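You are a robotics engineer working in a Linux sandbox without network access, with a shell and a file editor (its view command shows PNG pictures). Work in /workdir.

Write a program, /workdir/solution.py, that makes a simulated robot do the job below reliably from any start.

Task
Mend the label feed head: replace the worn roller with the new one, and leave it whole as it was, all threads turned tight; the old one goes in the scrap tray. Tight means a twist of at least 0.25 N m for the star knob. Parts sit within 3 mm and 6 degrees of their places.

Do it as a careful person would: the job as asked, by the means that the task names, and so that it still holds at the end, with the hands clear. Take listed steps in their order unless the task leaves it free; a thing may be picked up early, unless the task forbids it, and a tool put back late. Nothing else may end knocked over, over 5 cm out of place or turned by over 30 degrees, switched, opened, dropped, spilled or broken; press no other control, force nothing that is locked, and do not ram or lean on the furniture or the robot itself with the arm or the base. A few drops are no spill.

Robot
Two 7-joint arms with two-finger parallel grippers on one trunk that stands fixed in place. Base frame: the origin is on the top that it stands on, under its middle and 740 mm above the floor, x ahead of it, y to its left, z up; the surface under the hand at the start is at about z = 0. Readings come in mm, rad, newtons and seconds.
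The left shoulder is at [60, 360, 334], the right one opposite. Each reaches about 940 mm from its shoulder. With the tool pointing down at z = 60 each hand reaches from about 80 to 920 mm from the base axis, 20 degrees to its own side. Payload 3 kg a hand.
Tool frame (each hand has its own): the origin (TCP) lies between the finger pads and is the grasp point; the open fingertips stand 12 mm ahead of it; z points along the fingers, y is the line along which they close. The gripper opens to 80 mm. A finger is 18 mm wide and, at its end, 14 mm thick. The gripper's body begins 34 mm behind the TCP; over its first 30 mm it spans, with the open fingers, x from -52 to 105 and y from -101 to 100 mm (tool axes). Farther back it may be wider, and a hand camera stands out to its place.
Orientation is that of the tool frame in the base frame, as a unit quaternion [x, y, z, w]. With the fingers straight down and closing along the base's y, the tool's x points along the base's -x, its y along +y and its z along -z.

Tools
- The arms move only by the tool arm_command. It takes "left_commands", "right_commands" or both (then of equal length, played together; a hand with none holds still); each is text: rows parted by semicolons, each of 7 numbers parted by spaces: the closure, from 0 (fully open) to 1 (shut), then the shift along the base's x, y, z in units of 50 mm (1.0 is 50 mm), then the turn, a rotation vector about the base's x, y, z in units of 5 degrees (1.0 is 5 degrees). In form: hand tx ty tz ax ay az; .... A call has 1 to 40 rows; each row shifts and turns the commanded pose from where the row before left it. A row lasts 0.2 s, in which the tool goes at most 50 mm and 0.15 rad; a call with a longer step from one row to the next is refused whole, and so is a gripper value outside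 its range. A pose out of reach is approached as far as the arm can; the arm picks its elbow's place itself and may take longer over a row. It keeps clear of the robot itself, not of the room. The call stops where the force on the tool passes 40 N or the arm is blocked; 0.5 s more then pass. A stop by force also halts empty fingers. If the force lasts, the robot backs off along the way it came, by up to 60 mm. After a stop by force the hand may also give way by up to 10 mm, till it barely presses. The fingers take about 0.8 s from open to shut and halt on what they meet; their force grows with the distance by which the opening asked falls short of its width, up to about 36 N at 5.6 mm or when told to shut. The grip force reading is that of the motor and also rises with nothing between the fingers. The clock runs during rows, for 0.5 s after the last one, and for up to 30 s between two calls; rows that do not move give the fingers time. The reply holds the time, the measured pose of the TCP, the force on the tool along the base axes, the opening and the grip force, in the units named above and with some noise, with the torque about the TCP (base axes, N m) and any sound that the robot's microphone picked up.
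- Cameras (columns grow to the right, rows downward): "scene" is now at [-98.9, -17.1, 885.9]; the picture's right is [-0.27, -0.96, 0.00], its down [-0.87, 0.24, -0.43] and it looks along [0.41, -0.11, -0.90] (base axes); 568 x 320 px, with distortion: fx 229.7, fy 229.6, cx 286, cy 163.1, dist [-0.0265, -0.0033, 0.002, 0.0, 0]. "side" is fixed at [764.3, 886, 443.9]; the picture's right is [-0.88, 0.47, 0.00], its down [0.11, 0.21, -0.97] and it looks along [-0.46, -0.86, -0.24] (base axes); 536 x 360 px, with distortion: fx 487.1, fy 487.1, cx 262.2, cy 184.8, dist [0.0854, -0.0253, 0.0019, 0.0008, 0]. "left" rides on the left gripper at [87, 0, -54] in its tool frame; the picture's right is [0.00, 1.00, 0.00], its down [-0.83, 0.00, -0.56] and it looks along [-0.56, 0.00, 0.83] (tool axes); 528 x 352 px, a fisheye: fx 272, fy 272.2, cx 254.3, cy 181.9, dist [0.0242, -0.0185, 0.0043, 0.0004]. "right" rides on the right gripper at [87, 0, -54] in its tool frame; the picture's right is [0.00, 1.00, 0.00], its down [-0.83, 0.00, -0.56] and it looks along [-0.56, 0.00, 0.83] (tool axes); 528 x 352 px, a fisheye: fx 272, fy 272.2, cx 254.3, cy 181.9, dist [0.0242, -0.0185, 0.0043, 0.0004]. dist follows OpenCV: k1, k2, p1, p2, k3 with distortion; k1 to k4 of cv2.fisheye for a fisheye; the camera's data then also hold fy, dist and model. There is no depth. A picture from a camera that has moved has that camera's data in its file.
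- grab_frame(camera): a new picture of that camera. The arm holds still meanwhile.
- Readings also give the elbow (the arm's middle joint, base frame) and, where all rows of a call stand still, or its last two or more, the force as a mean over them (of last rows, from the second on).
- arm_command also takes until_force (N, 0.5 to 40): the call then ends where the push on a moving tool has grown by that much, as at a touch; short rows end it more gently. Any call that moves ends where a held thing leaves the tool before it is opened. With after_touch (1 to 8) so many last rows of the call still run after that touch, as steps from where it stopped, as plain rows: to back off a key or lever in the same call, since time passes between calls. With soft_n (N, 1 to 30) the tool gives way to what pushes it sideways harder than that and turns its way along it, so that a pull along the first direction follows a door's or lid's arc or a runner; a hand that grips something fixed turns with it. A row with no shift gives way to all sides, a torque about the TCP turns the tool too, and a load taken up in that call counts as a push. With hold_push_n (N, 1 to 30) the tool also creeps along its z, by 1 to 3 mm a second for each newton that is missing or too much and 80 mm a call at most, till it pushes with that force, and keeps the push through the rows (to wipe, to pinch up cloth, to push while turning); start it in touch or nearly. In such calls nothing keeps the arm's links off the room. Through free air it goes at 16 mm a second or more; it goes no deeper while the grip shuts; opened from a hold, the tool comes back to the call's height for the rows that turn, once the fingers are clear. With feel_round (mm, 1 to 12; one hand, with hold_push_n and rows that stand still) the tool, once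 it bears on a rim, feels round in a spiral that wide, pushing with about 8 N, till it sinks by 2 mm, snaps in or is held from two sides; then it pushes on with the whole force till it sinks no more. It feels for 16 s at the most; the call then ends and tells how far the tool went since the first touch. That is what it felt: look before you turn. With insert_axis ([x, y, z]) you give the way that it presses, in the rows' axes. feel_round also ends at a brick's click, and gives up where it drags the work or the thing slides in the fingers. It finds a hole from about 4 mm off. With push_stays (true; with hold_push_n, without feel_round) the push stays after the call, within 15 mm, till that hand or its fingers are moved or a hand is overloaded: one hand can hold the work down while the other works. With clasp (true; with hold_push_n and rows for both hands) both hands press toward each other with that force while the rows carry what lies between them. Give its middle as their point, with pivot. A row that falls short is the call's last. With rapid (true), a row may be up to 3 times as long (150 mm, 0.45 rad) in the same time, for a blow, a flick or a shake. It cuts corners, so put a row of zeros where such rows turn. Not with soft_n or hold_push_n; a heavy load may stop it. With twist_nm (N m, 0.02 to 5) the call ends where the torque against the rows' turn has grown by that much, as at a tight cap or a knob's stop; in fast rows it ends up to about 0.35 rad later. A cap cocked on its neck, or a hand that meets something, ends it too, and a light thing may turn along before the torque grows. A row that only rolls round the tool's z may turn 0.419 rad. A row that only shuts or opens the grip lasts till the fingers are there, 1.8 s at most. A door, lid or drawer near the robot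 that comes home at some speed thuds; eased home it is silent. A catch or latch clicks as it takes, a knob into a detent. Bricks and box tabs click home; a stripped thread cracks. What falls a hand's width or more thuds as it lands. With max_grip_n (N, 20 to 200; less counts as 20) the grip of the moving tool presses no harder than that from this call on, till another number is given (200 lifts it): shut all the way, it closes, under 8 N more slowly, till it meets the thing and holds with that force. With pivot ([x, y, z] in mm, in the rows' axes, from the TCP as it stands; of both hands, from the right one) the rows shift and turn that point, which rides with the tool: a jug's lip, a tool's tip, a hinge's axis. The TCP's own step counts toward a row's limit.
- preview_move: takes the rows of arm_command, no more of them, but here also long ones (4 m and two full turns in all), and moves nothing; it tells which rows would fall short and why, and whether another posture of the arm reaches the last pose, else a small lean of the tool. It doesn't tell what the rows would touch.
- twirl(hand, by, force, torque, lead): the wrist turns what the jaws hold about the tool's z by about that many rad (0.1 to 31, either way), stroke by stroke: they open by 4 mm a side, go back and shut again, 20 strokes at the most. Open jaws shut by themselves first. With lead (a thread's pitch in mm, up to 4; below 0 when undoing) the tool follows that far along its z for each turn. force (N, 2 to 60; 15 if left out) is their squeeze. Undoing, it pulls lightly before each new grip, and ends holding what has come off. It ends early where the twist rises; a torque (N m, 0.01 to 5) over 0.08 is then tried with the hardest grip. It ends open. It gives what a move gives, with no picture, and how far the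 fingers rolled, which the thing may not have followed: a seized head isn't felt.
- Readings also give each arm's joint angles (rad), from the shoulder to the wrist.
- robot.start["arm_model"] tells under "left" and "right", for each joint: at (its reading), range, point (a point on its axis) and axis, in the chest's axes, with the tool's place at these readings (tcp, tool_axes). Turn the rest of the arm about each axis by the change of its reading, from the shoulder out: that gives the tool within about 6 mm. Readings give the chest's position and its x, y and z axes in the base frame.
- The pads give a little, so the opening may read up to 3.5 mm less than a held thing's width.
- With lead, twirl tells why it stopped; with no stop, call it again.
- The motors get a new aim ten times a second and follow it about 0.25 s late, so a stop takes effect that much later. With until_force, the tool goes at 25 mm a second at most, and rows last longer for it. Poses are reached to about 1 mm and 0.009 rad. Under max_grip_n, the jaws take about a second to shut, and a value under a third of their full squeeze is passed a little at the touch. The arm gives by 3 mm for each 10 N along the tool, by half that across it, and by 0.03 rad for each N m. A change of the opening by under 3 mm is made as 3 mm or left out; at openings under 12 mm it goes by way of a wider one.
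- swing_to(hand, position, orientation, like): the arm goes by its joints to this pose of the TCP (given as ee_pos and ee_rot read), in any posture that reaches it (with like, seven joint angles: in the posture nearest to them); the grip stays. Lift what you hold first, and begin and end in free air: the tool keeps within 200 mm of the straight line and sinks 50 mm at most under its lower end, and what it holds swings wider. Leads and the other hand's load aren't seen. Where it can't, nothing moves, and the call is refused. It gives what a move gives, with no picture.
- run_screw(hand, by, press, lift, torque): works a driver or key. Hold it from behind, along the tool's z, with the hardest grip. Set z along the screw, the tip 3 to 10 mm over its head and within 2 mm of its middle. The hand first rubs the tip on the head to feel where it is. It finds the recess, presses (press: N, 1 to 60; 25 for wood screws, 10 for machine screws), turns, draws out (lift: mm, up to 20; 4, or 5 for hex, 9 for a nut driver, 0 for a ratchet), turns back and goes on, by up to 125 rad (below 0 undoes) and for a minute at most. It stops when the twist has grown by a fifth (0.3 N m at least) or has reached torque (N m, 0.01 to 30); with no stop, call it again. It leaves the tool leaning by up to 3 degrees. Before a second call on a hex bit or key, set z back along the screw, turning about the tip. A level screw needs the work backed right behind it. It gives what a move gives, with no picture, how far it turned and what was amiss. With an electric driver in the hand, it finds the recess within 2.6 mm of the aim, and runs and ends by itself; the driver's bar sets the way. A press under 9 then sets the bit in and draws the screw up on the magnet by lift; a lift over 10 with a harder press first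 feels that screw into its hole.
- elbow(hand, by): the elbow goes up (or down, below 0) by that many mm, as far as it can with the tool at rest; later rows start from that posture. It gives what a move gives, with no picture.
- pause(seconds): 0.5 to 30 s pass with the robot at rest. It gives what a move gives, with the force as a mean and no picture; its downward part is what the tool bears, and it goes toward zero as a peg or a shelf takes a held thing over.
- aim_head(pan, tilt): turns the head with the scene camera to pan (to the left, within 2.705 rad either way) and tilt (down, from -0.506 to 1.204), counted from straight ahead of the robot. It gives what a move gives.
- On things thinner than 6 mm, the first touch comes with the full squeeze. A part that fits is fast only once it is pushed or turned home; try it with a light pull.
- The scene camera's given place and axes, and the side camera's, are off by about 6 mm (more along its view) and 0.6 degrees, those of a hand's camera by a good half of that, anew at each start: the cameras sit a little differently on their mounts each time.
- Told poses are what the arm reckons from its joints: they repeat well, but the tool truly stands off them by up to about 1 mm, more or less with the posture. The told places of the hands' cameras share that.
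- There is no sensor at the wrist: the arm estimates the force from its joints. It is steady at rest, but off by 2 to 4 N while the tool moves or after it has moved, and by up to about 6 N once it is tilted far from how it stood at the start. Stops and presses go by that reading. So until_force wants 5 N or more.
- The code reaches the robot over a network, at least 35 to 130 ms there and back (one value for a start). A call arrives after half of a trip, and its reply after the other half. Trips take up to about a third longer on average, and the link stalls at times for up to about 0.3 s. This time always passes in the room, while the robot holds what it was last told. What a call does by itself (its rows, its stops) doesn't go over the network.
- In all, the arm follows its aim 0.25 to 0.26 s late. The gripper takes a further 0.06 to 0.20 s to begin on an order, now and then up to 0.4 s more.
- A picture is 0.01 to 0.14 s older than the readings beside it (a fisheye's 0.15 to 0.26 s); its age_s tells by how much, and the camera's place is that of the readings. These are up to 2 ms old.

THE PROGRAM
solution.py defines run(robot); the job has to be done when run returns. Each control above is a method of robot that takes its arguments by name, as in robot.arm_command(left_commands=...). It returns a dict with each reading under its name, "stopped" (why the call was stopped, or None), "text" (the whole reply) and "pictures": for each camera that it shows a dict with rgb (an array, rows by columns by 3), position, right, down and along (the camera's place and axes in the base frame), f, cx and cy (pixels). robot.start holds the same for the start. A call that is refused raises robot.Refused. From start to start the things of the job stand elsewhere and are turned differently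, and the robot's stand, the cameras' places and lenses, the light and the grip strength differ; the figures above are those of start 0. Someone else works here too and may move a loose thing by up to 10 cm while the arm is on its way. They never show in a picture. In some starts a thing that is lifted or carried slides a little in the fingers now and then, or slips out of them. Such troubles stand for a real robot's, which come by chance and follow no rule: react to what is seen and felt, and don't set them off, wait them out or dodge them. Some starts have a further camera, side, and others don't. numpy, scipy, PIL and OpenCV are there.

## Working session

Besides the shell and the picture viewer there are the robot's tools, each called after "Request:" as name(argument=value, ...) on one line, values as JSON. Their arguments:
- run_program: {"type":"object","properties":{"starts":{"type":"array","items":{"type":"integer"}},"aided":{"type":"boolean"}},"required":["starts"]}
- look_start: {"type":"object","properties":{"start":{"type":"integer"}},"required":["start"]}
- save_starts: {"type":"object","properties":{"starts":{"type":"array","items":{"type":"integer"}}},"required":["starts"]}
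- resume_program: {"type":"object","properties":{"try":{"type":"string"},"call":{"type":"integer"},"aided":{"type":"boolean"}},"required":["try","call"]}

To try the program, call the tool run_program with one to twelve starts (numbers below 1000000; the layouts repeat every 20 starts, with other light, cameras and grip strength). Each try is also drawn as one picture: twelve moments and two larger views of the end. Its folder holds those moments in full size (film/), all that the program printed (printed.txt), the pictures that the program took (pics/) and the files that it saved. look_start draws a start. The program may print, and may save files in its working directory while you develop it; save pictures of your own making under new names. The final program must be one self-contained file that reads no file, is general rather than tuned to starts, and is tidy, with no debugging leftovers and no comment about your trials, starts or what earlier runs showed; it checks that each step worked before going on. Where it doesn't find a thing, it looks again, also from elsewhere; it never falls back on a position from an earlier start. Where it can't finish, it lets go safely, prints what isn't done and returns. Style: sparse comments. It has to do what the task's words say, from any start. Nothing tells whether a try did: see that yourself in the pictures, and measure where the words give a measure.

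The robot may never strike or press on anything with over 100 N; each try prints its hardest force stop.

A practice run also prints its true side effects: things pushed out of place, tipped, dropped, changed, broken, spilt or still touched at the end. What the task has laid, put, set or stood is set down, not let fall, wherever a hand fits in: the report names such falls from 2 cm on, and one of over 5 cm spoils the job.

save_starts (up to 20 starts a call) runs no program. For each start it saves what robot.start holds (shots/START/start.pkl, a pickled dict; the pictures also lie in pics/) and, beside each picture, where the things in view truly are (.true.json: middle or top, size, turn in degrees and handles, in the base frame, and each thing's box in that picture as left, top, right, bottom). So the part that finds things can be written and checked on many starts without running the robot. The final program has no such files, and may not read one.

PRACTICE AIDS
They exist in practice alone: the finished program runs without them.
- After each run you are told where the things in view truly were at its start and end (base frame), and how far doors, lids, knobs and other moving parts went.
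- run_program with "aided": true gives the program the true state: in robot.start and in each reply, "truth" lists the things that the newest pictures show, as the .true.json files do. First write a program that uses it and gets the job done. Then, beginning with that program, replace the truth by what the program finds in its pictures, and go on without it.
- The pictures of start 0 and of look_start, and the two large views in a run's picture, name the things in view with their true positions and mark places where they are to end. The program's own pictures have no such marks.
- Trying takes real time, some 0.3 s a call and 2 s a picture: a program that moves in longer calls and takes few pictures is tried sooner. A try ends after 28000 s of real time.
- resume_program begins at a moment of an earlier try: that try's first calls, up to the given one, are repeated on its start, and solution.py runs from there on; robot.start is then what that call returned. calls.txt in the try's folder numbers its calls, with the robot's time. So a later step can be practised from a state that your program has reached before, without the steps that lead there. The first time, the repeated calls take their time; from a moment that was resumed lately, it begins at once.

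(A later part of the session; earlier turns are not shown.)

```bash
cd /workdir && ls src tmp | head -80 && wc -l src/*.py && cat src/f_room.py
```

```text
src:
a_geometry.py
b_vision.py
c_parts.py
d_finding.py
e_arm.py
f_room.py
g_handling.py
h_job.py

tmp:
a.png
b.png
c.png
c1.py
c2.py
c3.py
c4.py
c5.py
c6.py
d_old.py
dev.py
drops.py
dump.py
e.py
e1.py
e2.py
e3.py
e4.py
e5.py
e6.py
e7.py
exp18.py
fk.py
flip.py
h1.py
h2.py
h3.py
k1.py
k2.py
k3.py
l1.py
l2.py
l3.py
l4.py
lg.sh
m.png
m1.py
m10.py
m11.py
m2.py
m3.py
m4.py
m5.py
m538.png
m6.py
m7.py
m719.png
m8.py
m9.py
mix.py
mkresume.py
mock.py
mount0.pkl
probe.py
q1.png
q1.py
q10.py
q11.py
q2.py
q3.py
q4.py
q5.py
q6.py
q7.py
q8.py
q9.png
q9.py
r1.py
r2.py
  127 src/a_geometry.py
  157 src/b_vision.py
  100 src/c_parts.py
  180 src/d_finding.py
  249 src/e_arm.py
  192 src/f_room.py
  307 src/g_handling.py
  312 src/h_job.py
 1624 total
TRUNK = [Prism(ring(58, n=24), 0, 90), Prism(rectangle(-150, 74, -27, 27, 12), 90, 115),
         Prism(rectangle(-120, 25, -25, 25, 12), 115, 500)]
ARM_BASE = [Prism(ring(85, n=32), 0, 40), Prism(ring(68, n=32), 40, 140), Prism(ring(56, n=24), 140, 280),
            Prism(ring(50, n=32) * (1, 2.1), 290, 380)]
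CARRY_HEIGHT = 60
RANGE = 680  # Things farther from the feed head are not taken for its parts.


def gap(points, tool, boxes):
    """The least distance, up to 30, from points to boxes that ride with the tool; below 0 where one is inside."""
    Q = apply(inverse(tool), points)
    Q = Q[((Q > boxes[:, 0].min(0) - 30) & (Q < boxes[:, 1].max(0) + 30)).all(1)]
    outside = np.abs(Q[:, None] - boxes.mean(1)) - (boxes[:, 1] - boxes[:, 0]) / 2
    return (np.linalg.norm(np.maximum(outside, 0), axis=2) + np.minimum(outside.max(2), 0)).min(initial=30)


def lowest(tool, boxes):
    """The height of the lowest corner of boxes that ride with the tool."""
    return tool[2, 3] + (boxes * tool[2, :3]).min(1).sum(1).min()


class Workplace:
    """What stands where, and how the arms get about among it."""

    def __init__(self, robot):
        self.link = Link(robot)
        self.arms = [Arm(self.link, hand) for hand in ('left', 'right')]
        self.knobs = [knob('first star knob'), knob('second star knob')]
        self.bridge, self.collar, self.tray = bridge(), collar(), tray()
        self.worn, self.new = roller('worn roller', 'brown', 'light'), roller('new roller', 'red', 'grey')
        self.parts = [*self.knobs, self.bridge, self.collar, self.tray, self.worn, self.new]
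        self.head, self.bench, self.scene_error = None, None, np.zeros(3)
        self.bumps, self.failed_grips, self.view_twists = [], [], cycle((0, 40, -40))

    def other(self, arm):
        return self.arms[arm is self.arms[0]]

    def obstacles(self, arm, but=None):
        shapes = TRUNK + [shape.placed(self.other(arm).base) for shape in ARM_BASE]
        if self.head is not None:
            shapes += [shape.placed(self.head) for shape in HEAD_BASE + HEAD_BODY]
        points = [shape.levels().reshape(-1, 3) for shape in shapes]
        points += [apply(p.pose, p.points) for p in self.parts if p.pose is not None and p not in (but, arm.held)]
        standing = self.bench.standing if self.bench else np.zeros((0, 3))
        if but:
            standing = standing[np.linalg.norm(standing - apply(but.pose, but.middle), axis=1) > 60]
            if arm.balks_at(but.pose):  # Do without the margin round the leaflet.
                standing[standing[:, 0] < self.bench.back, 0] += 20
        return np.vstack([standing, *points, *self.bumps])

    def clearance(self, points, tool, boxes):
        """The hand's gap to the points, or the wrist's to the feed head; a slanting wrist hangs far down."""
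        if self.head is None:
            return gap(points, tool, boxes)
        wrist = np.abs(apply(inverse(self.head) @ tool, -207 * UP)) - (100, 65, 130)
        return min(gap(points, tool, boxes), np.linalg.norm(np.maximum(wrist, 0)) - 45 - 1.6 * lean(tool @ DOWN))

    def low_route(self, arm, goal):
        """The straight way to the goal, no higher above the bench than what stands there calls for."""
        points, boxes, path = self.obstacles(arm), arm.boxes(), arm.path([goal], 20, 8)
        heights = []
        for T in path:
            T = raised(T, -lowest(T, boxes))
            blocked = [z for z in range(CARRY_HEIGHT, 200, 12) if self.clearance(points, raised(T, z), boxes) < 18]
            heights.append(max(blocked, default=CARRY_HEIGHT - 12) + 12)
        heights = maximum_filter1d(heights, 3)
        corners = np.flatnonzero(np.diff(heights, 2, prepend=-1, append=-1))
        return [raised(path[i], heights[i] - lowest(path[i], boxes)) for i in corners] + [goal]

    def routes(self, arm, goal):
        """Ways to the goal, the low and straight ones first."""
        if arm.held:
            yield self.low_route(arm, goal)
        start = arm.pose
        line = goal[:3, 3] - start[:3, 3]
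        angles = (arm.angles(start) + arm.angles(goal)) / 2
        low = max(start[2, 3], goal[2, 3])
        for z in [low] + [z for z in (130, 155, 180, 205, 260, 340, 400) if z > low + 8]:
            for aside in (0, 60, -60, 140, -140):
                at = start[:3, 3] + line / 2 + aside * unit(np.cross(UP, line))
                middle = at_level(tool_pose(at, angles[0], angles[1:]), z)
                yield [at_level(start, z), middle, at_level(goal, z), goal]
                if z > goal[2, 3] + 20:
                    yield [at_level(start, z), middle, goal]
                if z > start[2, 3] + 20:
                    yield [raised(start, 10), middle, at_level(goal, z), goal]

    def route(self, arm, goal, *onward):
        """A clear way that the arm can go to the goal, and on from there."""
        points, boxes = self.obstacles(arm), arm.boxes()
        ends = [(T[:3, 3], self.clearance(points, T, boxes) - 2) for T in (arm.pose, goal)]
        slack = min(0, arm.slack(arm.pose) - 5, arm.slack(goal) - 5)

        def clear(T, room):
            room = min(room, *(least + 0.01 * room * np.linalg.norm(T[:3, 3] - end) for end, least in ends))
            return arm.slack(T) > slack and self.clearance(points, T, boxes) >= room

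        ways = (way for room in (15, 4) for way in self.routes(arm, goal)
                if all(clear(T, room) for T in arm.path(way, 20, 15)))
        for way in islice(ways, 8):
            verdict = arm.preview(*way, *onward)
            if 'fall short' not in verdict:
                return way
            if 'no clear posture' in verdict:
                break
        return None

    def travel(self, arm, choices):
        """Goes to the first pose of the first choice whose poses can all be reached, and returns that choice."""
        choice = []
        for choice in choices:
            if arm.parked:
                self.park(self.other(arm))
                arm.parked = False
                arm.swing(np.clip(arm.bearing(choice[0]), -55, 55), 430)
            way = self.route(arm, *choice)
            if way:
                try:
                    arm.go(*way)
                except Blocked:
                    arm.balks.append(choice[0])
                    raise
                return choice
        arm.balks += choice[:1]
        raise Blocked(f'the {arm.hand} arm finds no clear way')

    def ranked(self, arm, tools, opening, but=None, count=5, room=-5):
        """The most comfortable of some tool poses; a pin right between the fingers is not in their way."""
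        points, boxes = self.obstacles(arm, but), np.array(hand_boxes(opening), float)
        rated = [(self.clearance(points[np.hypot(*(points[:, :2] - T[:2, 3]).T) > 8], T, boxes), T)
                 for T in tools if arm.likely(T) and lowest(T, boxes) > -0.5]
        rated.sort(key=lambda item: arm.effort(item[1]) - min(item[0], 25))
        return [T for clearance, T in rated if clearance > room][:count]

    def bump(self, points):
        """Notes that something was felt at these points."""
        self.bumps += [point + at_height(ring(8, n=8), 0) for point in points]

    def back_off(self, arm):
        """A move out of a tight place: up, with a tilt if the wrist needs it, or else toward the bench's middle."""
        x, y, z = arm.pose[:3, 3]
        rise, inward = min(140, Arm.HIGH - z) * UP, 50 * unit(np.array([400 - x, -y, 0]))
        tilted = [(rise, tilt) for tilt in ring(25, n=6)]
        for shift, tilt in [(rise, (0, 0)), *tilted, (rise / 3, (0, 0)), (inward, (0, 0))]:
            goal = frame(arm.pose[:3, 3] + shift, rot=turn((*tilt, 0)) @ arm.pose[:3, :3])
            if 'fall short' not in arm.preview(goal):
                arm.go(goal, until_force=10)
                return

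    def park(self, arm):
        """Points the arm out to its side, where it leaves the most room for the other one."""
        if arm.parked:
            return
        for _ in range(4):
            bearings = (np.clip(arm.side * arm.bearing(arm.pose), -20, 60), 20, 45)
            with suppress(Blocked):
                self.travel(arm, [[arm.polar(arm.side * bearing, 430, Arm.HIGH)] for bearing in bearings])
            if arm.pose[2, 3] > Arm.HIGH - 30:
                arm.swing(90 * arm.side, 490)
                arm.parked = True
                return
            self.back_off(arm)
        raise Blocked(f'the {arm.hand} arm can not get clear of the bench')

    def overview(self, pan=0.0):
        for arm in self.arms:
            self.park(arm)
        self.link.call('aim_head', pan=pan, tilt=1.1)
        picture = self.link.picture('scene')
        return View(picture, frame(self.scene_error) @ camera_pose(picture))

    def free_spots(self, part, arms):
        """Poses on the bare bench for a part, within reach of the arms; roomy ones near the head come first."""
        cells = self.bench.cells[::4, ::4].reshape(-1, 3)
        radii = {arm: np.linalg.norm(cells[:, :2] - arm.shoulder, axis=1) for arm in self.arms}
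        stretch = np.max([np.abs(radii[arm] - 515) for arm in arms], axis=0)
        cramped = sum(np.maximum(beyond, 0) for beyond in (
            stretch - 180, 230 - np.linalg.norm(cells, axis=1), *(310 - radius for radius in radii.values())))
        away = np.linalg.norm(cells - self.head[:3, 3], axis=1)
        usable = (cells[:, 0] > 110) & (stretch < 225) & (away < RANGE - 60)
        cells, base_cost = cells[usable], (away + 4 * cramped)[usable]
        others = np.vstack([apply(p.pose, p.points) for p in self.parts if p.pose is not None and p is not part])
        others = cKDTree(np.vstack([others, self.bench.standing])[:, :2])
        axis = np.outer(np.linspace(-85, 85, 7) if part.long else [0], (1, 0, 0))
        base_cost += sum(300 * (np.linalg.norm(cells[:, :2] - place[:2, 3], axis=1) < 70) for place in arms[0].balks)
        spots = []
        for yaw in heading(self.head[:3, 0]) + np.array((0, -30, 30, -60, 60) if part.long else (0,)):
            line = cells[:, None] + apply(frame(yaw=yaw), axis)
            room = np.minimum(self.bench.room_at(line), others.query(line[..., :2])[0] - 10).min(1)
            cost = base_cost + np.interp(room, (25, 45, 75), (1000, 120, 0))
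            spots += [(cost[i], frame(cells[i], yaw)) for i in np.flatnonzero(room > 25)]
        return [pose for _, pose in sorted(spots, key=lambda item: item[0])]
```

```bash
cd /workdir && cat src/g_handling.py
```

```text
def turns(part):
    """The turns about its axis that leave a part the same; the bridge goes on one way round only."""
    return [frame(yaw=yaw) for yaw in range(0, 360, {0: 10, 60: 60, 180: 360}[part.period])]


def grip_frames(part):
    """Frames at a part's core, with y along a line for the fingers to close on and z toward its top."""
    frames = [part.pose @ part.facing @ T for T in turns(part) if not part.long or lean(part.pose) < 45]
    if part.lies(part.pose):
        ends = [part.pose] + ([] if part.period else [part.pose @ part.flip])
        frames = [T @ frame(yaw=heading(T[2]) + yaw) for T in ends for yaw in (0, 180)]
    return [T @ frame(part.core * UP) for T in frames]


def off_centre(T, x, roll):
    return T @ nudge((x, 0, 0, roll, 0, 0))


def grip_kinds(part):
    """Openings, frames and slants: for the usual grip, then for ones that only get a part out of a tight place."""
    yield part.width + 26, grip_frames(part), [0]
    yield part.width + 14, grip_frames(part), range(0, 136, 15)
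    core, slants = part.pose @ frame(part.core * UP), range(0, 46, 15)
    if part.long:
        for places in ((-88, -65), range(-36, 91, 14)):
            ways = product((0, 180), places, (0, 90, -90, 180))
            yield part.width + 10, [off_centre(core @ frame(yaw=yaw), x, roll) for yaw, x, roll in ways], slants
    else:
        yield part.width + 8, [raised(T, 3) for T in grip_frames(part)], range(0, 136, 15)
        middle = (*apply(part.pose, part.middle)[:2], core[2, 3])
        if part.lies(part.pose):
            yield part.height + 14, [frame(middle, heading(part.pose[:3, 2]) + yaw) for yaw in (90, -90)], slants
        widest = 2 * np.linalg.norm(part.points - part.middle, axis=1).max()
        yield widest + 10, [frame(middle, yaw) for yaw in range(0, 360, 15)], slants


def room_for(arm, part):
    """The room that a grip calls for; less each time that the arm has balked at the part."""
    return -5 if part.seated else max(1.5 - 2.5 * arm.balks_at(part.pose), -8.5)


def alike(a, b):
    return apart(a, b) < 12 and Rotation.from_matrix(a[:3, :3].T @ b[:3, :3]).magnitude() < np.radians(25)


def hover(part, tool, top=None):
    """The tool above a grip, with the fingertips clear of the part."""
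    return at_level(tool, (top or part.heights(part.pose).max()) + 28)


class Handler(Workplace):
    """Finds loose parts, picks them up and sets them down."""

    def look_down(self, arm, place, heights, twists):
        """Views from above a place or, where the arm can't get there, from nearer the middle of the bench."""
        spots = [frame(place + shift * unit((400, 0, place[2]) - place)) for shift in (0, 70, 140)]
        spots = [(arm.bearing(spot), np.clip(arm.radius(spot), Arm.NEAR + 20, Arm.FAR - 45)) for spot in spots]
        for twist in twists:
            points = self.obstacles(arm)
            looks = [arm.polar(*spot, place[2] + height, twist + more)
                     for spot, more, height in product(spots, (0, -30, 30), heights)]
            with suppress(Blocked):
                self.travel(arm, ([look] for look in looks if gap(points, look, arm.boxes()) > 10))
                yield arm.view()

    def calibrate_on(self, arm, part):
        views = list(self.look_down(arm, apply(part.pose, part.middle), (85, 140), (-80, 80)))
        if len(views) > 1:
            share, pose, correction = calibrate(views, part.shapes, part.pose)
            if share > 0.55:
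                part.pose, arm.mount, arm.calibrated = pose, arm.mount @ correction, True

    def without_others(self, view, part):
        for other in self.parts:
            if other is not part and other.pose is not None and not (other is self.tray and part.colour != 'yellow'):
                spare = part.colour if other.seated and other.colour != part.colour else None
                view.hide(other.shapes, other.pose, spare)
        if part is self.worn:
            view.hide(HEAD_BODY, self.head)
            view.hide(TRUNK[:2], frame())
        return view

    def plausible(self, part, pose):
        others = [p.pose for p in self.parts if p is not part and p.pose is not None and p.colour == part.colour]
        return (all(apart(pose, other) > 20 for other in others)
                and apart(pose, self.head) < (RANGE if part.heights(pose).min() < 45 else 170)
                and any(215 < arm.radius(pose) < 820 for arm in self.arms) and not self.bench.hides(pose[:3, 3]))

    def in_tray(self, point, margin):
        return self.tray.pose is not None and all(np.abs(apply(inverse(self.tray.pose), point)[:2]) + margin < (75, 60))

    def grounded(self, part, pose, within):
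        """The pose on the bench, the tray's floor or the head's plate, if that is what the part lies on."""
        middle = apply(pose, part.middle)
        on_plate = all(np.abs(apply(inverse(self.head), middle)[:2]) < (125, 65))
        floor = PLATE_TOP if on_plate else TRAY_FLOOR if self.in_tray(middle, 0) else 0
        above = part.heights(pose).min() - floor
        return raised(pose, -above) if above < within else pose

    def sight(self, arm, part):
        """Checks a part's pose with the hand camera, and follows it if it was moved; loses it if it isn't seen."""
        view = arm.view()
        if arm.held:
            view.hide(arm.held.shapes, view.tool @ arm.hold)
        for guess in [part.pose] + (patches(view, part)[:4] if lean(part.pose) < 1 else []):
            flips = (0, 180) if part is self.bridge else (0,)
            share, pose = best(settle_flat(view, part, guess @ frame(yaw=flip), arm.calibrated) for flip in flips)
            if share > (0.6 if part.width and lean(pose) < 1 else 0.45) and self.plausible(part, pose):
                part.pose = pose
                return True
        part.lose()
        return False

    def nearest_arm(self, place):
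        strains = {arm: max(arm.strain(frame(place)), 230) + arm.parked - 40 * arm.calibrated for arm in self.arms}
        return min(self.arms, key=strains.get)

    def lookouts(self, place):
        """Views for a search: round the place, with the scene camera, then over the whole bench."""
        yield from self.look_down(self.nearest_arm(place), place * (1, 1, 0), (260, 200), (-90, 90))
        for pan in (0.0, 0.4, -0.4):
            yield self.overview(pan)
        for place in np.array([(380, y, 0) for y in (-350, 0, 350)], float):
            yield from self.look_down(self.nearest_arm(place), place, (330,), (-90, 90))

    def search(self, part):
        """Finds a part that has fallen or was moved, whichever way up it lies."""
        tried, twist = [], next(self.view_twists)
        for view in self.lookouts(part.last_place):
            poses = [pose for pose in patches(self.without_others(view, part), part, (0.25, 3))
                     if self.plausible(part, pose) and all(apart(pose, other) > 30 for other in tried)]
            if poses:
                tried.append(min(poses, key=lambda pose: apart(pose, frame(part.last_place))))
                if self.examine(part, apply(tried[-1], part.middle), twist):
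                    return
        raise Mishap(f'the {part.name} is not in sight')

    def examine(self, part, place, twist):
        """Looks at a place from three sides, and again if the part shows some way off; tells whether it is there."""
        for _ in range(2):
            arm, aim = self.nearest_arm(place), place
            views = self.look_down(arm, aim, (130, 180, 230), np.clip(np.add((110, 0, -110), twist), -125, 125))
            place, views = triangulate([self.without_others(view, part) for view in views], part, aim)
            if place is None:
                return False
            if np.linalg.norm(place - aim) < 45:
                break
        pose = locate(views, part, place, arm.calibrated)
        if pose is None or not self.plausible(part, pose):
            return False
        part.seated = part.seat is not None and apart(pose, part.seat) < 3 and lean(pose) < 1
        part.pose = part.seat if part.seated else self.grounded(part, pose, 4.5 if arm.calibrated else 9)
        return True

    def grips(self, arm, part, frames, slants):
        """Tool poses for taking a part, the least slanting first."""
        boxes, floor = np.array(hand_boxes(arm.opening), float), part.heights(part.pose).min()
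        for slant in slants:
            tools = []
            for T, way in product(frames, {slant, -slant}):
                tool = T @ nudge((0, 0, 0, 0, way, 0)) @ frame((part.grip - part.core) * UP) @ DOWN
                short = max(floor + 0.9 - lowest(tool, boxes), 0)
                if short < 9 and lean(tool @ DOWN) < 55:
                    tools.append(raised(tool, short))
            tools = [tool for tool in tools if not any(alike(tool, failed) for failed in self.failed_grips)]
            yield from self.ranked(arm, tools, arm.opening, part, count=3, room=room_for(arm, part))

    def approach(self, arm, part):
        """Brings the open hand above a part and returns the grip: the usual one if there is room, else any."""
        for opening, frames, slants in grip_kinds(part):
            arm.open(opening)
            try:
                return self.travel(arm, ([hover(part, T), T] for T in self.grips(arm, part, frames, slants)))[1]
            except Blocked:
                continue
        arm.balks.append(part.pose)
        self.bumps.clear()
        raise Blocked(f'the {arm.hand} hand can not get at the {part.name}')

    def grasp(self, arm, part, tool):
        if arm.go(tool, step=4, until_force=10) and arm.pose[2, 3] > tool[2, 3] + 2.5:
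            self.bump(apply(arm.pose, [(0, side * (arm.opening / 2 + 12), 10) for side in (1, -1)]))
            self.failed_grips += [] if part.seated else [tool]
            arm.go(raised(arm.pose, 30))
            part.lose()
            raise Mishap(f'the fingers met something on their way to the {part.name}')
        arm.align(tool, 0.6)
        arm.shut(part)

    def pick(self, arm, part):
        for _ in range(5):
            if not arm.calibrated:
                self.calibrate_on(arm, part)
            tool = self.approach(arm, part)
            before = part.pose
            if not self.sight(arm, part):
                raise Mishap(f'the {part.name} is not where it was')
            axis, period = (2, 360) if part.lies(before) else (0, part.period)
            turned = wrap(heading(part.pose[:3, axis]) - heading(before[:3, axis]), period) if period else 0
            tool = frame(part.pose[:3, 3], turned) @ frame(-before[:3, 3]) @ tool
            as_expected = apart(part.pose, before) < 12 and abs(turned) < 8
            if as_expected and self.ranked(arm, [tool], arm.opening, part, room=room_for(arm, part) - 1.5):
                arm.go(raised(hover(part, tool), -8))
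                self.grasp(arm, part, tool)
                arm.go(raised(arm.pose, 25), step=12)
                return
        raise Mishap(f'the {part.name} could not be picked up')

    def stance(self, arm):
        """The held part on the bench, as upright as the hand allows without touching the bench itself."""
        part, boxes = arm.held, np.array(hand_boxes(arm.release_opening()), float)
        options = []
        for slant in range(-60, 61):
            T = nudge((0, 0, 0, 0, slant, 0)) @ DOWN @ arm.hold
            T = frame(yaw=-heading(T[:3, 0])) @ T
            if part.long and 45 < lean(T) < 135:
                T = frame(rot=turn((22 * np.sign(T[1, 2]), 0, 0))) @ T  # From its edge, it then sinks down face up.
            T = frame((*-apply(T, part.middle)[:2], -part.heights(T).min())) @ T
            short = max(2 + min(abs(slant) / 10, 2) - lowest(T @ inverse(arm.hold), boxes), 0)
            if short < 9:
                options.append((-lean(T) - apply(T, part.middle)[2] - 0.2 * abs(slant) - 0.3 * short, raised(T, short)))
        if not options:
            raise Mishap(f'the {part.name} can not be set down as it is held')
        return best(options)[1]

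    def set_down(self, arm, part, goal):
        """Lowers the held part to the goal, which it is above, and lets go."""
        arm.measure_hold()
        arm.go(raised(goal @ inverse(arm.hold), 6), step=15)
        arm.lift(-6.5, 6)
        if part.pose[2, 3] > goal[2, 3] + 4.5:
            self.bump([part.pose[:3, 3]])
            arm.go(raised(arm.pose, 25))
            raise Mishap(f'something lies in the way of the {part.name}')
        arm.open(arm.release_opening(), rise=1.5)
        part.pose = goal
        arm.go(hover(part, arm.pose), step=20)

    def let_go(self, arm):
        """Lowers the held part onto whatever is below it, and opens the hand."""
        part = arm.held
        arm.lift(-part.heights(part.pose).min(), 6)
        arm.open(arm.release_opening(), rise=1.5)
        part.lose()
        arm.go(raised(arm.pose, 40), until_force=10)

    def hand_over(self, giver, taker):
        """Passes the bridge, held near one end, to the other hand, which takes it a quarter turn nearer its top."""
        part = giver.held
        middle = frame(part.middle, 0 if inverse(giver.hold)[0, 3] > 0 else 180)
        held = inverse(giver.hold @ middle)
        roll = 90 * round(heading((-held[2, 2], held[1, 2])) / 90)
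        quarter = -90 * np.sign(roll)
        between = giver.hold @ off_centre(middle, 0, roll + quarter / 2)
        meetings = [nudge((x, 0, 270, 0, -10, 0)) @ frame(yaw=90 * giver.side) for x in (420, 460, 380)]
        self.travel(giver, [[meeting @ inverse(between)] for meeting in meetings])
        giver.measure_hold()
        taker.open(part.width + 16)
        if taker.parked:
            taker.parked = False
            taker.swing(0, 430)
        grip = part.pose @ off_centre(middle, max(held[0, 3] - 145, -85), roll + quarter) @ frame(8 * UP) @ DOWN
        self.travel(taker, [[grip @ frame(-50 * UP), grip]])
        taker.go(grip, step=4, until_force=10)
        taker.shut(part)
        giver.open(60)
        giver.go(giver.pose @ frame(-50 * UP))
        self.park(giver)

    def aside_poses(self, arm, taker, stance):
        """Tool poses for leaving the held part; first the easy ones that leave the taker room for its grip."""
        part, tried, hard = arm.held, [], []
        opening, retake = part.width + 26, part.facing @ frame(part.grip * UP) @ DOWN
        period = 360 / len(turns(part)) if part.period else 15
        if not part.long and lean(stance) > 33:  # It will tip over, and be righted by a slanting grip.
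            retake, period = frame(20 * UP, heading(stance[:3, 2])) @ nudge((0, 0, 0, 0, 45, 0)) @ DOWN, 360

        def releases(poses):
            return self.ranked(arm, [T @ stance @ inverse(arm.hold) for T in poses], opening, count=1, room=15)

        for spot in self.free_spots(part, (arm, taker))[:400]:
            if len(tried) > 12 or any(apart(spot, other) < 30 for other in tried):
                continue
            poses = [spot @ frame(yaw=yaw) for yaw in range(0, 360, 360 if part.long else 15)]
            for anyhow in releases(poses):
                tried.append(spot)
                hard.append(anyhow)
                grips = self.ranked(taker, [T @ retake for T in poses], opening, part, count=24, room=12)
                yaws = np.array([heading((T @ inverse(retake))[:3, 0]) for T in grips if taker.effort(T) < 7])
                for tool in releases(T for T in poses if any(abs(wrap(yaws - heading(T[:3, 0]), period)) < 1)):
                    if arm.effort(tool) < 7 and self.bench.room_at(apply(tool, [[-130 * UP]])).item() > 25:
                        yield tool
        yield from hard

    def lay_aside(self, arm, taker):
        part = arm.held
        arm.measure_hold()
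        stance = self.stance(arm)
        _, tool = self.travel(arm, ([raised(T, 30), T] for T in self.aside_poses(arm, taker, stance)))
        self.set_down(arm, part, tool @ arm.hold)
        if lean(stance) > 6:
            part.lose()
        else:
            part.pose = frame((*part.pose[:2, 3], 0), heading(part.pose[:3, 0]))
            self.sight(arm, part)
        if part.pose is None:
            self.search(part)
```

```bash
cd /workdir && cat src/h_job.py
```

```text
STROKE = 240
ATTEMPTS = 12


class Repair(Handler):
    arm = None

    def survey(self):
        for pan in (0.0, 0.5, -0.5):
            scene = self.overview(pan)
            rough = find_head(scene)
            if rough is not None:
                break
        else:
            raise Mishap('the feed head is not in sight')
        self.head, self.bench = rough, Bench(scene, rough)
        self.arm = min(self.arms, key=lambda arm: arm.strain(rough))
        self.measure_head()
        correction = self.head[:3, 3] - rough[:3, 3]
        self.scene_error = self.scene_error + correction
        scene.pose = frame(correction) @ scene.pose
        self.bench = Bench(scene, self.head)
        for part in (self.new, self.tray):
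            part.pose = next((pose for pose in patches(scene, part) if self.plausible(part, pose)), None)
            part.last_place = self.head[:3, 3]
        if self.tray.pose is not None:
            guesses = [self.tray.pose @ frame(yaw=yaw) for yaw in (0, 60, 120)]
            _, self.tray.pose = best(settle_flat(scene, self.tray, guess, True) for guess in guesses)
        for part in (self.new, self.tray):
            if part.pose is None:
                self.search(part)

    def look_at_head(self, x, yaw):
        self.travel(self.arm, [[tool_pose(apply(self.head, (x, 0, z)), yaw)] for z in (195, 175, 230)])
        return self.arm.view()

    def look_across_head(self):
        easy = self.arm.easy_yaw(self.head)
        return self.look_at_head(0, easy + wrap(heading(self.head[:3, 1]) - easy, 180))

    def measure_head(self):
        arm = self.arm
        views = [self.look_across_head()]
        head = find_head(views[0])
        if head is None:
            raise Mishap('the hand camera does not show the feed head')
        self.head = head
        views += [self.look_at_head(x, arm.easy_yaw(head) + twist * arm.side)
                  for x, twist in ((-55, -125), (55, -5), (0, 115))]
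        stars = [settle_flat(views[0], self.knobs[0], head @ frame((x, 0, KNOB_SEAT)), False)[1] for x in (-POST, POST)]
        stars = [self.knobs[0].shapes[0].placed(frame((x, 0, KNOB_SEAT), heading((inverse(head) @ star)[:3, 0])))
                 for x, star in zip((-POST, POST), stars)]
        fits = []
        for flip in (frame(), frame(yaw=180)):
            shapes = [shape.placed(flip @ frame(BRIDGE_SEAT * UP)) for shape in self.bridge.shapes]
            share, pose, correction = calibrate(views, HEAD_SCREWS + stars + shapes, head)
            fits.append((share, pose @ flip, correction))
        share, head, correction = best(fits)
        if share < 0.5:
            raise Mishap('the feed head could not be measured')
        self.head, arm.mount, arm.calibrated = head, arm.mount @ correction, True
        self.bridge.facing = frame(yaw=0 if abs(arm.twist(head @ DOWN)) < 90 else 180)
        for part, x, z, top in ((self.knobs[0], -POST, KNOB_SEAT, STUD_TOP), (self.knobs[1], POST, KNOB_SEAT, STUD_TOP),
                                (self.bridge, 0, BRIDGE_SEAT, STUD_TOP), (self.collar, SHAFT, ROLLER_TOP, SHAFT_TOP),
                                (self.worn, SHAFT, ROLLER_SEAT, SHAFT_TOP), (self.new, SHAFT, ROLLER_SEAT, SHAFT_TOP)):
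            part.seat, part.pin_top = self.head @ frame((x, 0, z)), top
            if part is not self.new:
                part.pose, part.seated = part.seat, True

    def grip_knob(self, knob, twist):
        """Takes a knob that sits on its stud, with the wrist at about that twist."""
        arm = self.arm
        arm.open(knob.width + 18)
        tool = tool_pose(knob.pose[:3, 3] + knob.grip * UP, arm.easy_yaw(knob.seat) + twist)
        self.travel(arm, [[hover(knob, tool), tool]])
        share, pose = settle_flat(arm.view(), knob, knob.pose, False)
        if share < 0.55 or apart(pose, knob.seat) > 4:
            knob.lose()
            raise Mishap(f'the {knob.name} is not on its stud')
        knob.pose = frame((*knob.seat[:2, 3], max(pose[2, 3], KNOB_SEAT)), heading(pose[:3, 0]))
        tool = self.knob_grip(knob, twist)
        arm.go(raised(hover(knob, tool), -10))
        self.grasp(arm, knob, tool)

    def knob_grip(self, knob, twist):
        yaw = self.arm.easy_yaw(knob.seat) + twist
        return tool_pose(knob.pose[:3, 3] + knob.grip * UP, yaw + wrap(heading(knob.pose[:3, 0]) - yaw, 60))

    def regrip(self, knob, twist):
        arm = self.arm
        knob.pose = frame((*knob.seat[:2, 3], knob.pose[2, 3]), heading(knob.pose[:3, 0]))
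        tool = self.knob_grip(knob, twist)
        arm.open(knob.width + 18)
        arm.spin(arm.twist(tool) - arm.twist(arm.pose))
        arm.align(tool, 0.7)
        arm.shut(knob)

    def unscrew(self, knob):
        arm = self.arm
        self.grip_knob(knob, -STROKE / 2)
        for _ in range(20):
            height = knob.pose[2, 3] + PITCH * STROKE / 360
            arm.spin(STROKE, PITCH * STROKE / 360)
            if height > KNOB_SEAT + 7:
                before = arm.pose
                arm.go(raised(before, 3), step=1.5)
                if arm.pose[2, 3] > before[2, 3] + 2:
                    return
                arm.send([arm.row((0, 0, -3))])
            knob.pose = at_level(knob.pose, min(height, KNOB_SEAT + 8.5))
            self.regrip(knob, -STROKE / 2)
        raise Unfinished(f'the {knob.name} does not come off')

    def pull_off(self, part):
        arm = self.arm
        if part in self.knobs:
            self.unscrew(part)
        else:
            arm.open(part.width + 14)
            tools = self.grips(arm, part, grip_frames(part), [0])
            _, tool = self.travel(arm, [[hover(part, T, part.pin_top), T] for T in tools])
            arm.align(hover(part, tool, part.pin_top), 0.6)
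            self.grasp(arm, part, tool)
        part.seated = False
        if arm.lift(part.pin_top + 14 - part.pose[2, 3], 18):
            raise Mishap(f'the {part.name} sticks')

    def take(self, arm, part):
        """Gets a part into this hand, by way of the other one if need be."""
        other = self.other(arm)
        if arm.held is part:
            return
        if part.pose is None:
            self.search(part)
        beyond = other is self.arm if part.seated else arm.strain(part.pose) > max(other.strain(part.pose), 230)
        if other.held is part or beyond:
            self.take(other, part)
            if other.can_pass(60):
                return self.hand_over(other, arm)
            self.lay_aside(other, arm)
        if part.seated:
            self.pull_off(part)
        else:
            self.pick(arm, part)
        if arm is self.arm and arm.can_pass(120):
            self.hand_over(arm, other)
            self.take(arm, part)

    def take_well(self, arm, part):
        for _ in range(6):
            self.take(arm, part)
            arm.measure_hold()
            if not arm.awkward():
                return
            self.lay_aside(arm, arm)
        raise Mishap(f'the {part.name} does not lie well in the fingers')

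    def take_off(self, part):
        self.take(self.arm, part)
        self.lay_aside(self.arm, self.arm)

    def tray_spots(self, arm):
        spots = [self.tray.pose @ frame((x, y, TRAY_FLOOR)) for x in (0, -20, 20, -40, 40) for y in (0, -24, 24)]
        spots = [spot for spot in spots if Arm.NEAR + 3 < arm.radius(spot) < Arm.FAR]
        return sorted(spots, key=lambda spot: apart(spot, self.tray.pose) + 1.5 * max(arm.strain(spot), 220))

    def scrapped(self):
        return self.worn.pose is not None and self.in_tray(apply(self.worn.pose, self.worn.middle), 10)

    def scrap(self):
        if self.scrapped() and all(arm.balks_at(self.worn.pose) > 1 for arm in self.arms):
            print('The worn roller fell into the tray, and neither hand can set it down anew.')
            return
        if self.tray.pose is None:
            self.empty_hands()
            self.search(self.tray)
        strains = {arm: min(map(arm.strain, self.tray_spots(arm)), default=np.inf) for arm in self.arms}
        arm = self.arm if strains[self.arm] < 225 else min(self.arms, key=strains.get)
        self.take_well(arm, self.worn)
        tools = [spot @ T @ inverse(arm.hold) for spot in self.tray_spots(arm)[:3] for T in turns(self.worn)]
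        _, tool = self.travel(arm, [[raised(T, 75), T] for T in self.ranked(arm, tools, 60, self.tray)])
        goal = tool @ arm.hold
        if not self.sight(arm, self.tray) or not self.in_tray(goal[:3, 3], 30):
            raise Mishap('the scrap tray is not where it was')
        self.set_down(arm, self.worn, goal)
        if not self.sight(arm, self.worn):
            self.search(self.worn)
        if not self.scrapped():
            raise Mishap('the worn roller is not in the tray')

    def put_on(self, part):
        """Slides the held part onto its pin, down to its seat or, a knob, to the start of the thread."""
        arm = self.arm
        self.take_well(arm, part)
        tools = [part.seat @ T @ inverse(arm.hold) for T in turns(part)]
        over = part.pin_top - part.seat[2, 3]
        _, tool = self.travel(arm, [[raised(T, over + 14), T] for T in self.ranked(arm, tools, part.width + 14)])
        goal = tool @ arm.hold
        home = STUD_TOP - 2.5 if part in self.knobs else part.seat[2, 3] + 1.8
        for offset in np.vstack([np.zeros((2, 2)), ring(1.2, n=6), ring(2.3, n=8)]):
            arm.measure_hold()
            tool = frame((*offset, 0)) @ goal @ inverse(arm.hold)
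            arm.go(raised(tool, over + 4), step=10)
            arm.align(raised(tool, over + 4))
            arm.lift(part.seat[2, 3] - 2.5 - part.pose[2, 3], 8)
            if home < part.pose[2, 3] < min(part.pin_top, SHAFT_TOP) - 4:
                arm.lift(part.seat[2, 3] - 2.5 - part.pose[2, 3], 14)
            if part.pose[2, 3] < home:
                return
            if arm.lift(part.pin_top + 5 - part.pose[2, 3], 18):
                if part in self.knobs:
                    return  # The thread has caught it.
                raise Mishap(f'the {part.name} sticks')
        raise Mishap(f'the {part.name} does not go on')

    def put_back(self, part):
        self.put_on(part)
        self.arm.open(part.width + 14)
        part.pose, part.seated = part.seat, True
        self.arm.go(hover(part, self.arm.pose, part.pin_top), step=15)

    def screw_on(self, knob):
        arm = self.arm
        if knob.seated:
            self.grip_knob(knob, STROKE / 2)
        else:
            self.put_on(knob)
            knob.seated = True
            self.regrip(knob, STROKE / 2)
        for _ in range(20):
            height = knob.pose[2, 3] - PITCH * STROKE / 360
            stopped = arm.spin(-STROKE, -PITCH * STROKE / 360, twist_nm=0.35)
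            knob.pose = at_level(knob.pose, height)
            if stopped or height < KNOB_SEAT - 1:
                arm.measure_hold()
            if stopped and knob.pose[2, 3] < KNOB_SEAT + 1.2:
                break
            self.regrip(knob, STROKE / 2)
        else:
            raise Mishap(f'the {knob.name} does not run down')
        self.regrip(knob, 0)
        arm.held = None
        text = self.link.call('twirl', hand=arm.hand, by=3, force=30, lead=PITCH, torque=0.6)['text']
        arm.open(knob.width + 18)
        knob.pose = at_level(knob.pose, KNOB_SEAT)
        arm.go(hover(knob, arm.pose), step=15)
        if 'rose to the torque' not in text:
            raise Mishap(f'the {knob.name} is not tight yet')

    def inspect(self):
        view = self.look_across_head()
        for part in (*self.knobs, self.bridge):
            share, pose = settle_flat(view, part, part.seat, part is self.bridge)
            if share < 0.45 or np.linalg.norm(pose[:3, 3] - part.seat[:3, 3]) > 3:
                raise Unfinished(f'the {part.name} does not look seated')
            view.hide(part.shapes, pose)

    def steps(self):
        def each(verb, action, *parts):
            return [(f'{verb} the {part.name}', partial(action, part)) for part in parts]

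        return [('find the feed head', self.survey),
                *each('take off', self.take_off, *self.knobs, self.bridge, self.collar),
                ('put the worn roller in the scrap tray', self.scrap),
                *each('put on', self.put_back, self.new, self.collar, self.bridge),
                *each('tighten', self.screw_on, *self.knobs),
                ('check the head', self.inspect)]

    def empty_hands(self):
        for arm in self.arms:
            if arm.held and arm.held.seated:
                arm.open(arm.held.width + 18)
            elif arm.held:
                try:
                    self.lay_aside(arm, arm)
                except Blocked:
                    if arm.held:
                        self.let_go(arm)

    def withdraw(self):
        self.empty_hands()
        for arm in self.arms:
            self.park(arm)

    def persist(self, step):
        """Runs a step till it works; after repeated trouble, it begins afresh with the arms withdrawn."""
        afresh = False
        for attempt in range(1, ATTEMPTS + 1):
            try:
                if afresh:
                    self.withdraw()
                return step()
            except (Mishap, self.link.robot.Refused) as mishap:
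                print(f'Trying again: {mishap}.')
                afresh = attempt % 3 == 0 or isinstance(mishap, Blocked) and not any(arm.held for arm in self.arms)
        raise Unfinished('it went wrong too often')


def run(robot):
    repair = Repair(robot)
    steps = repair.steps()
    try:
        while steps:
            repair.persist(steps[0][1])
            steps.pop(0)
        print('The feed head is mended.')
    except Unfinished as reason:
        print(f"Stopped, as {reason}. Not done: {'; '.join(name for name, _ in steps)}.")
    try:
        repair.persist(repair.withdraw)
    except Unfinished:
        print('The arms could not be withdrawn.')
```

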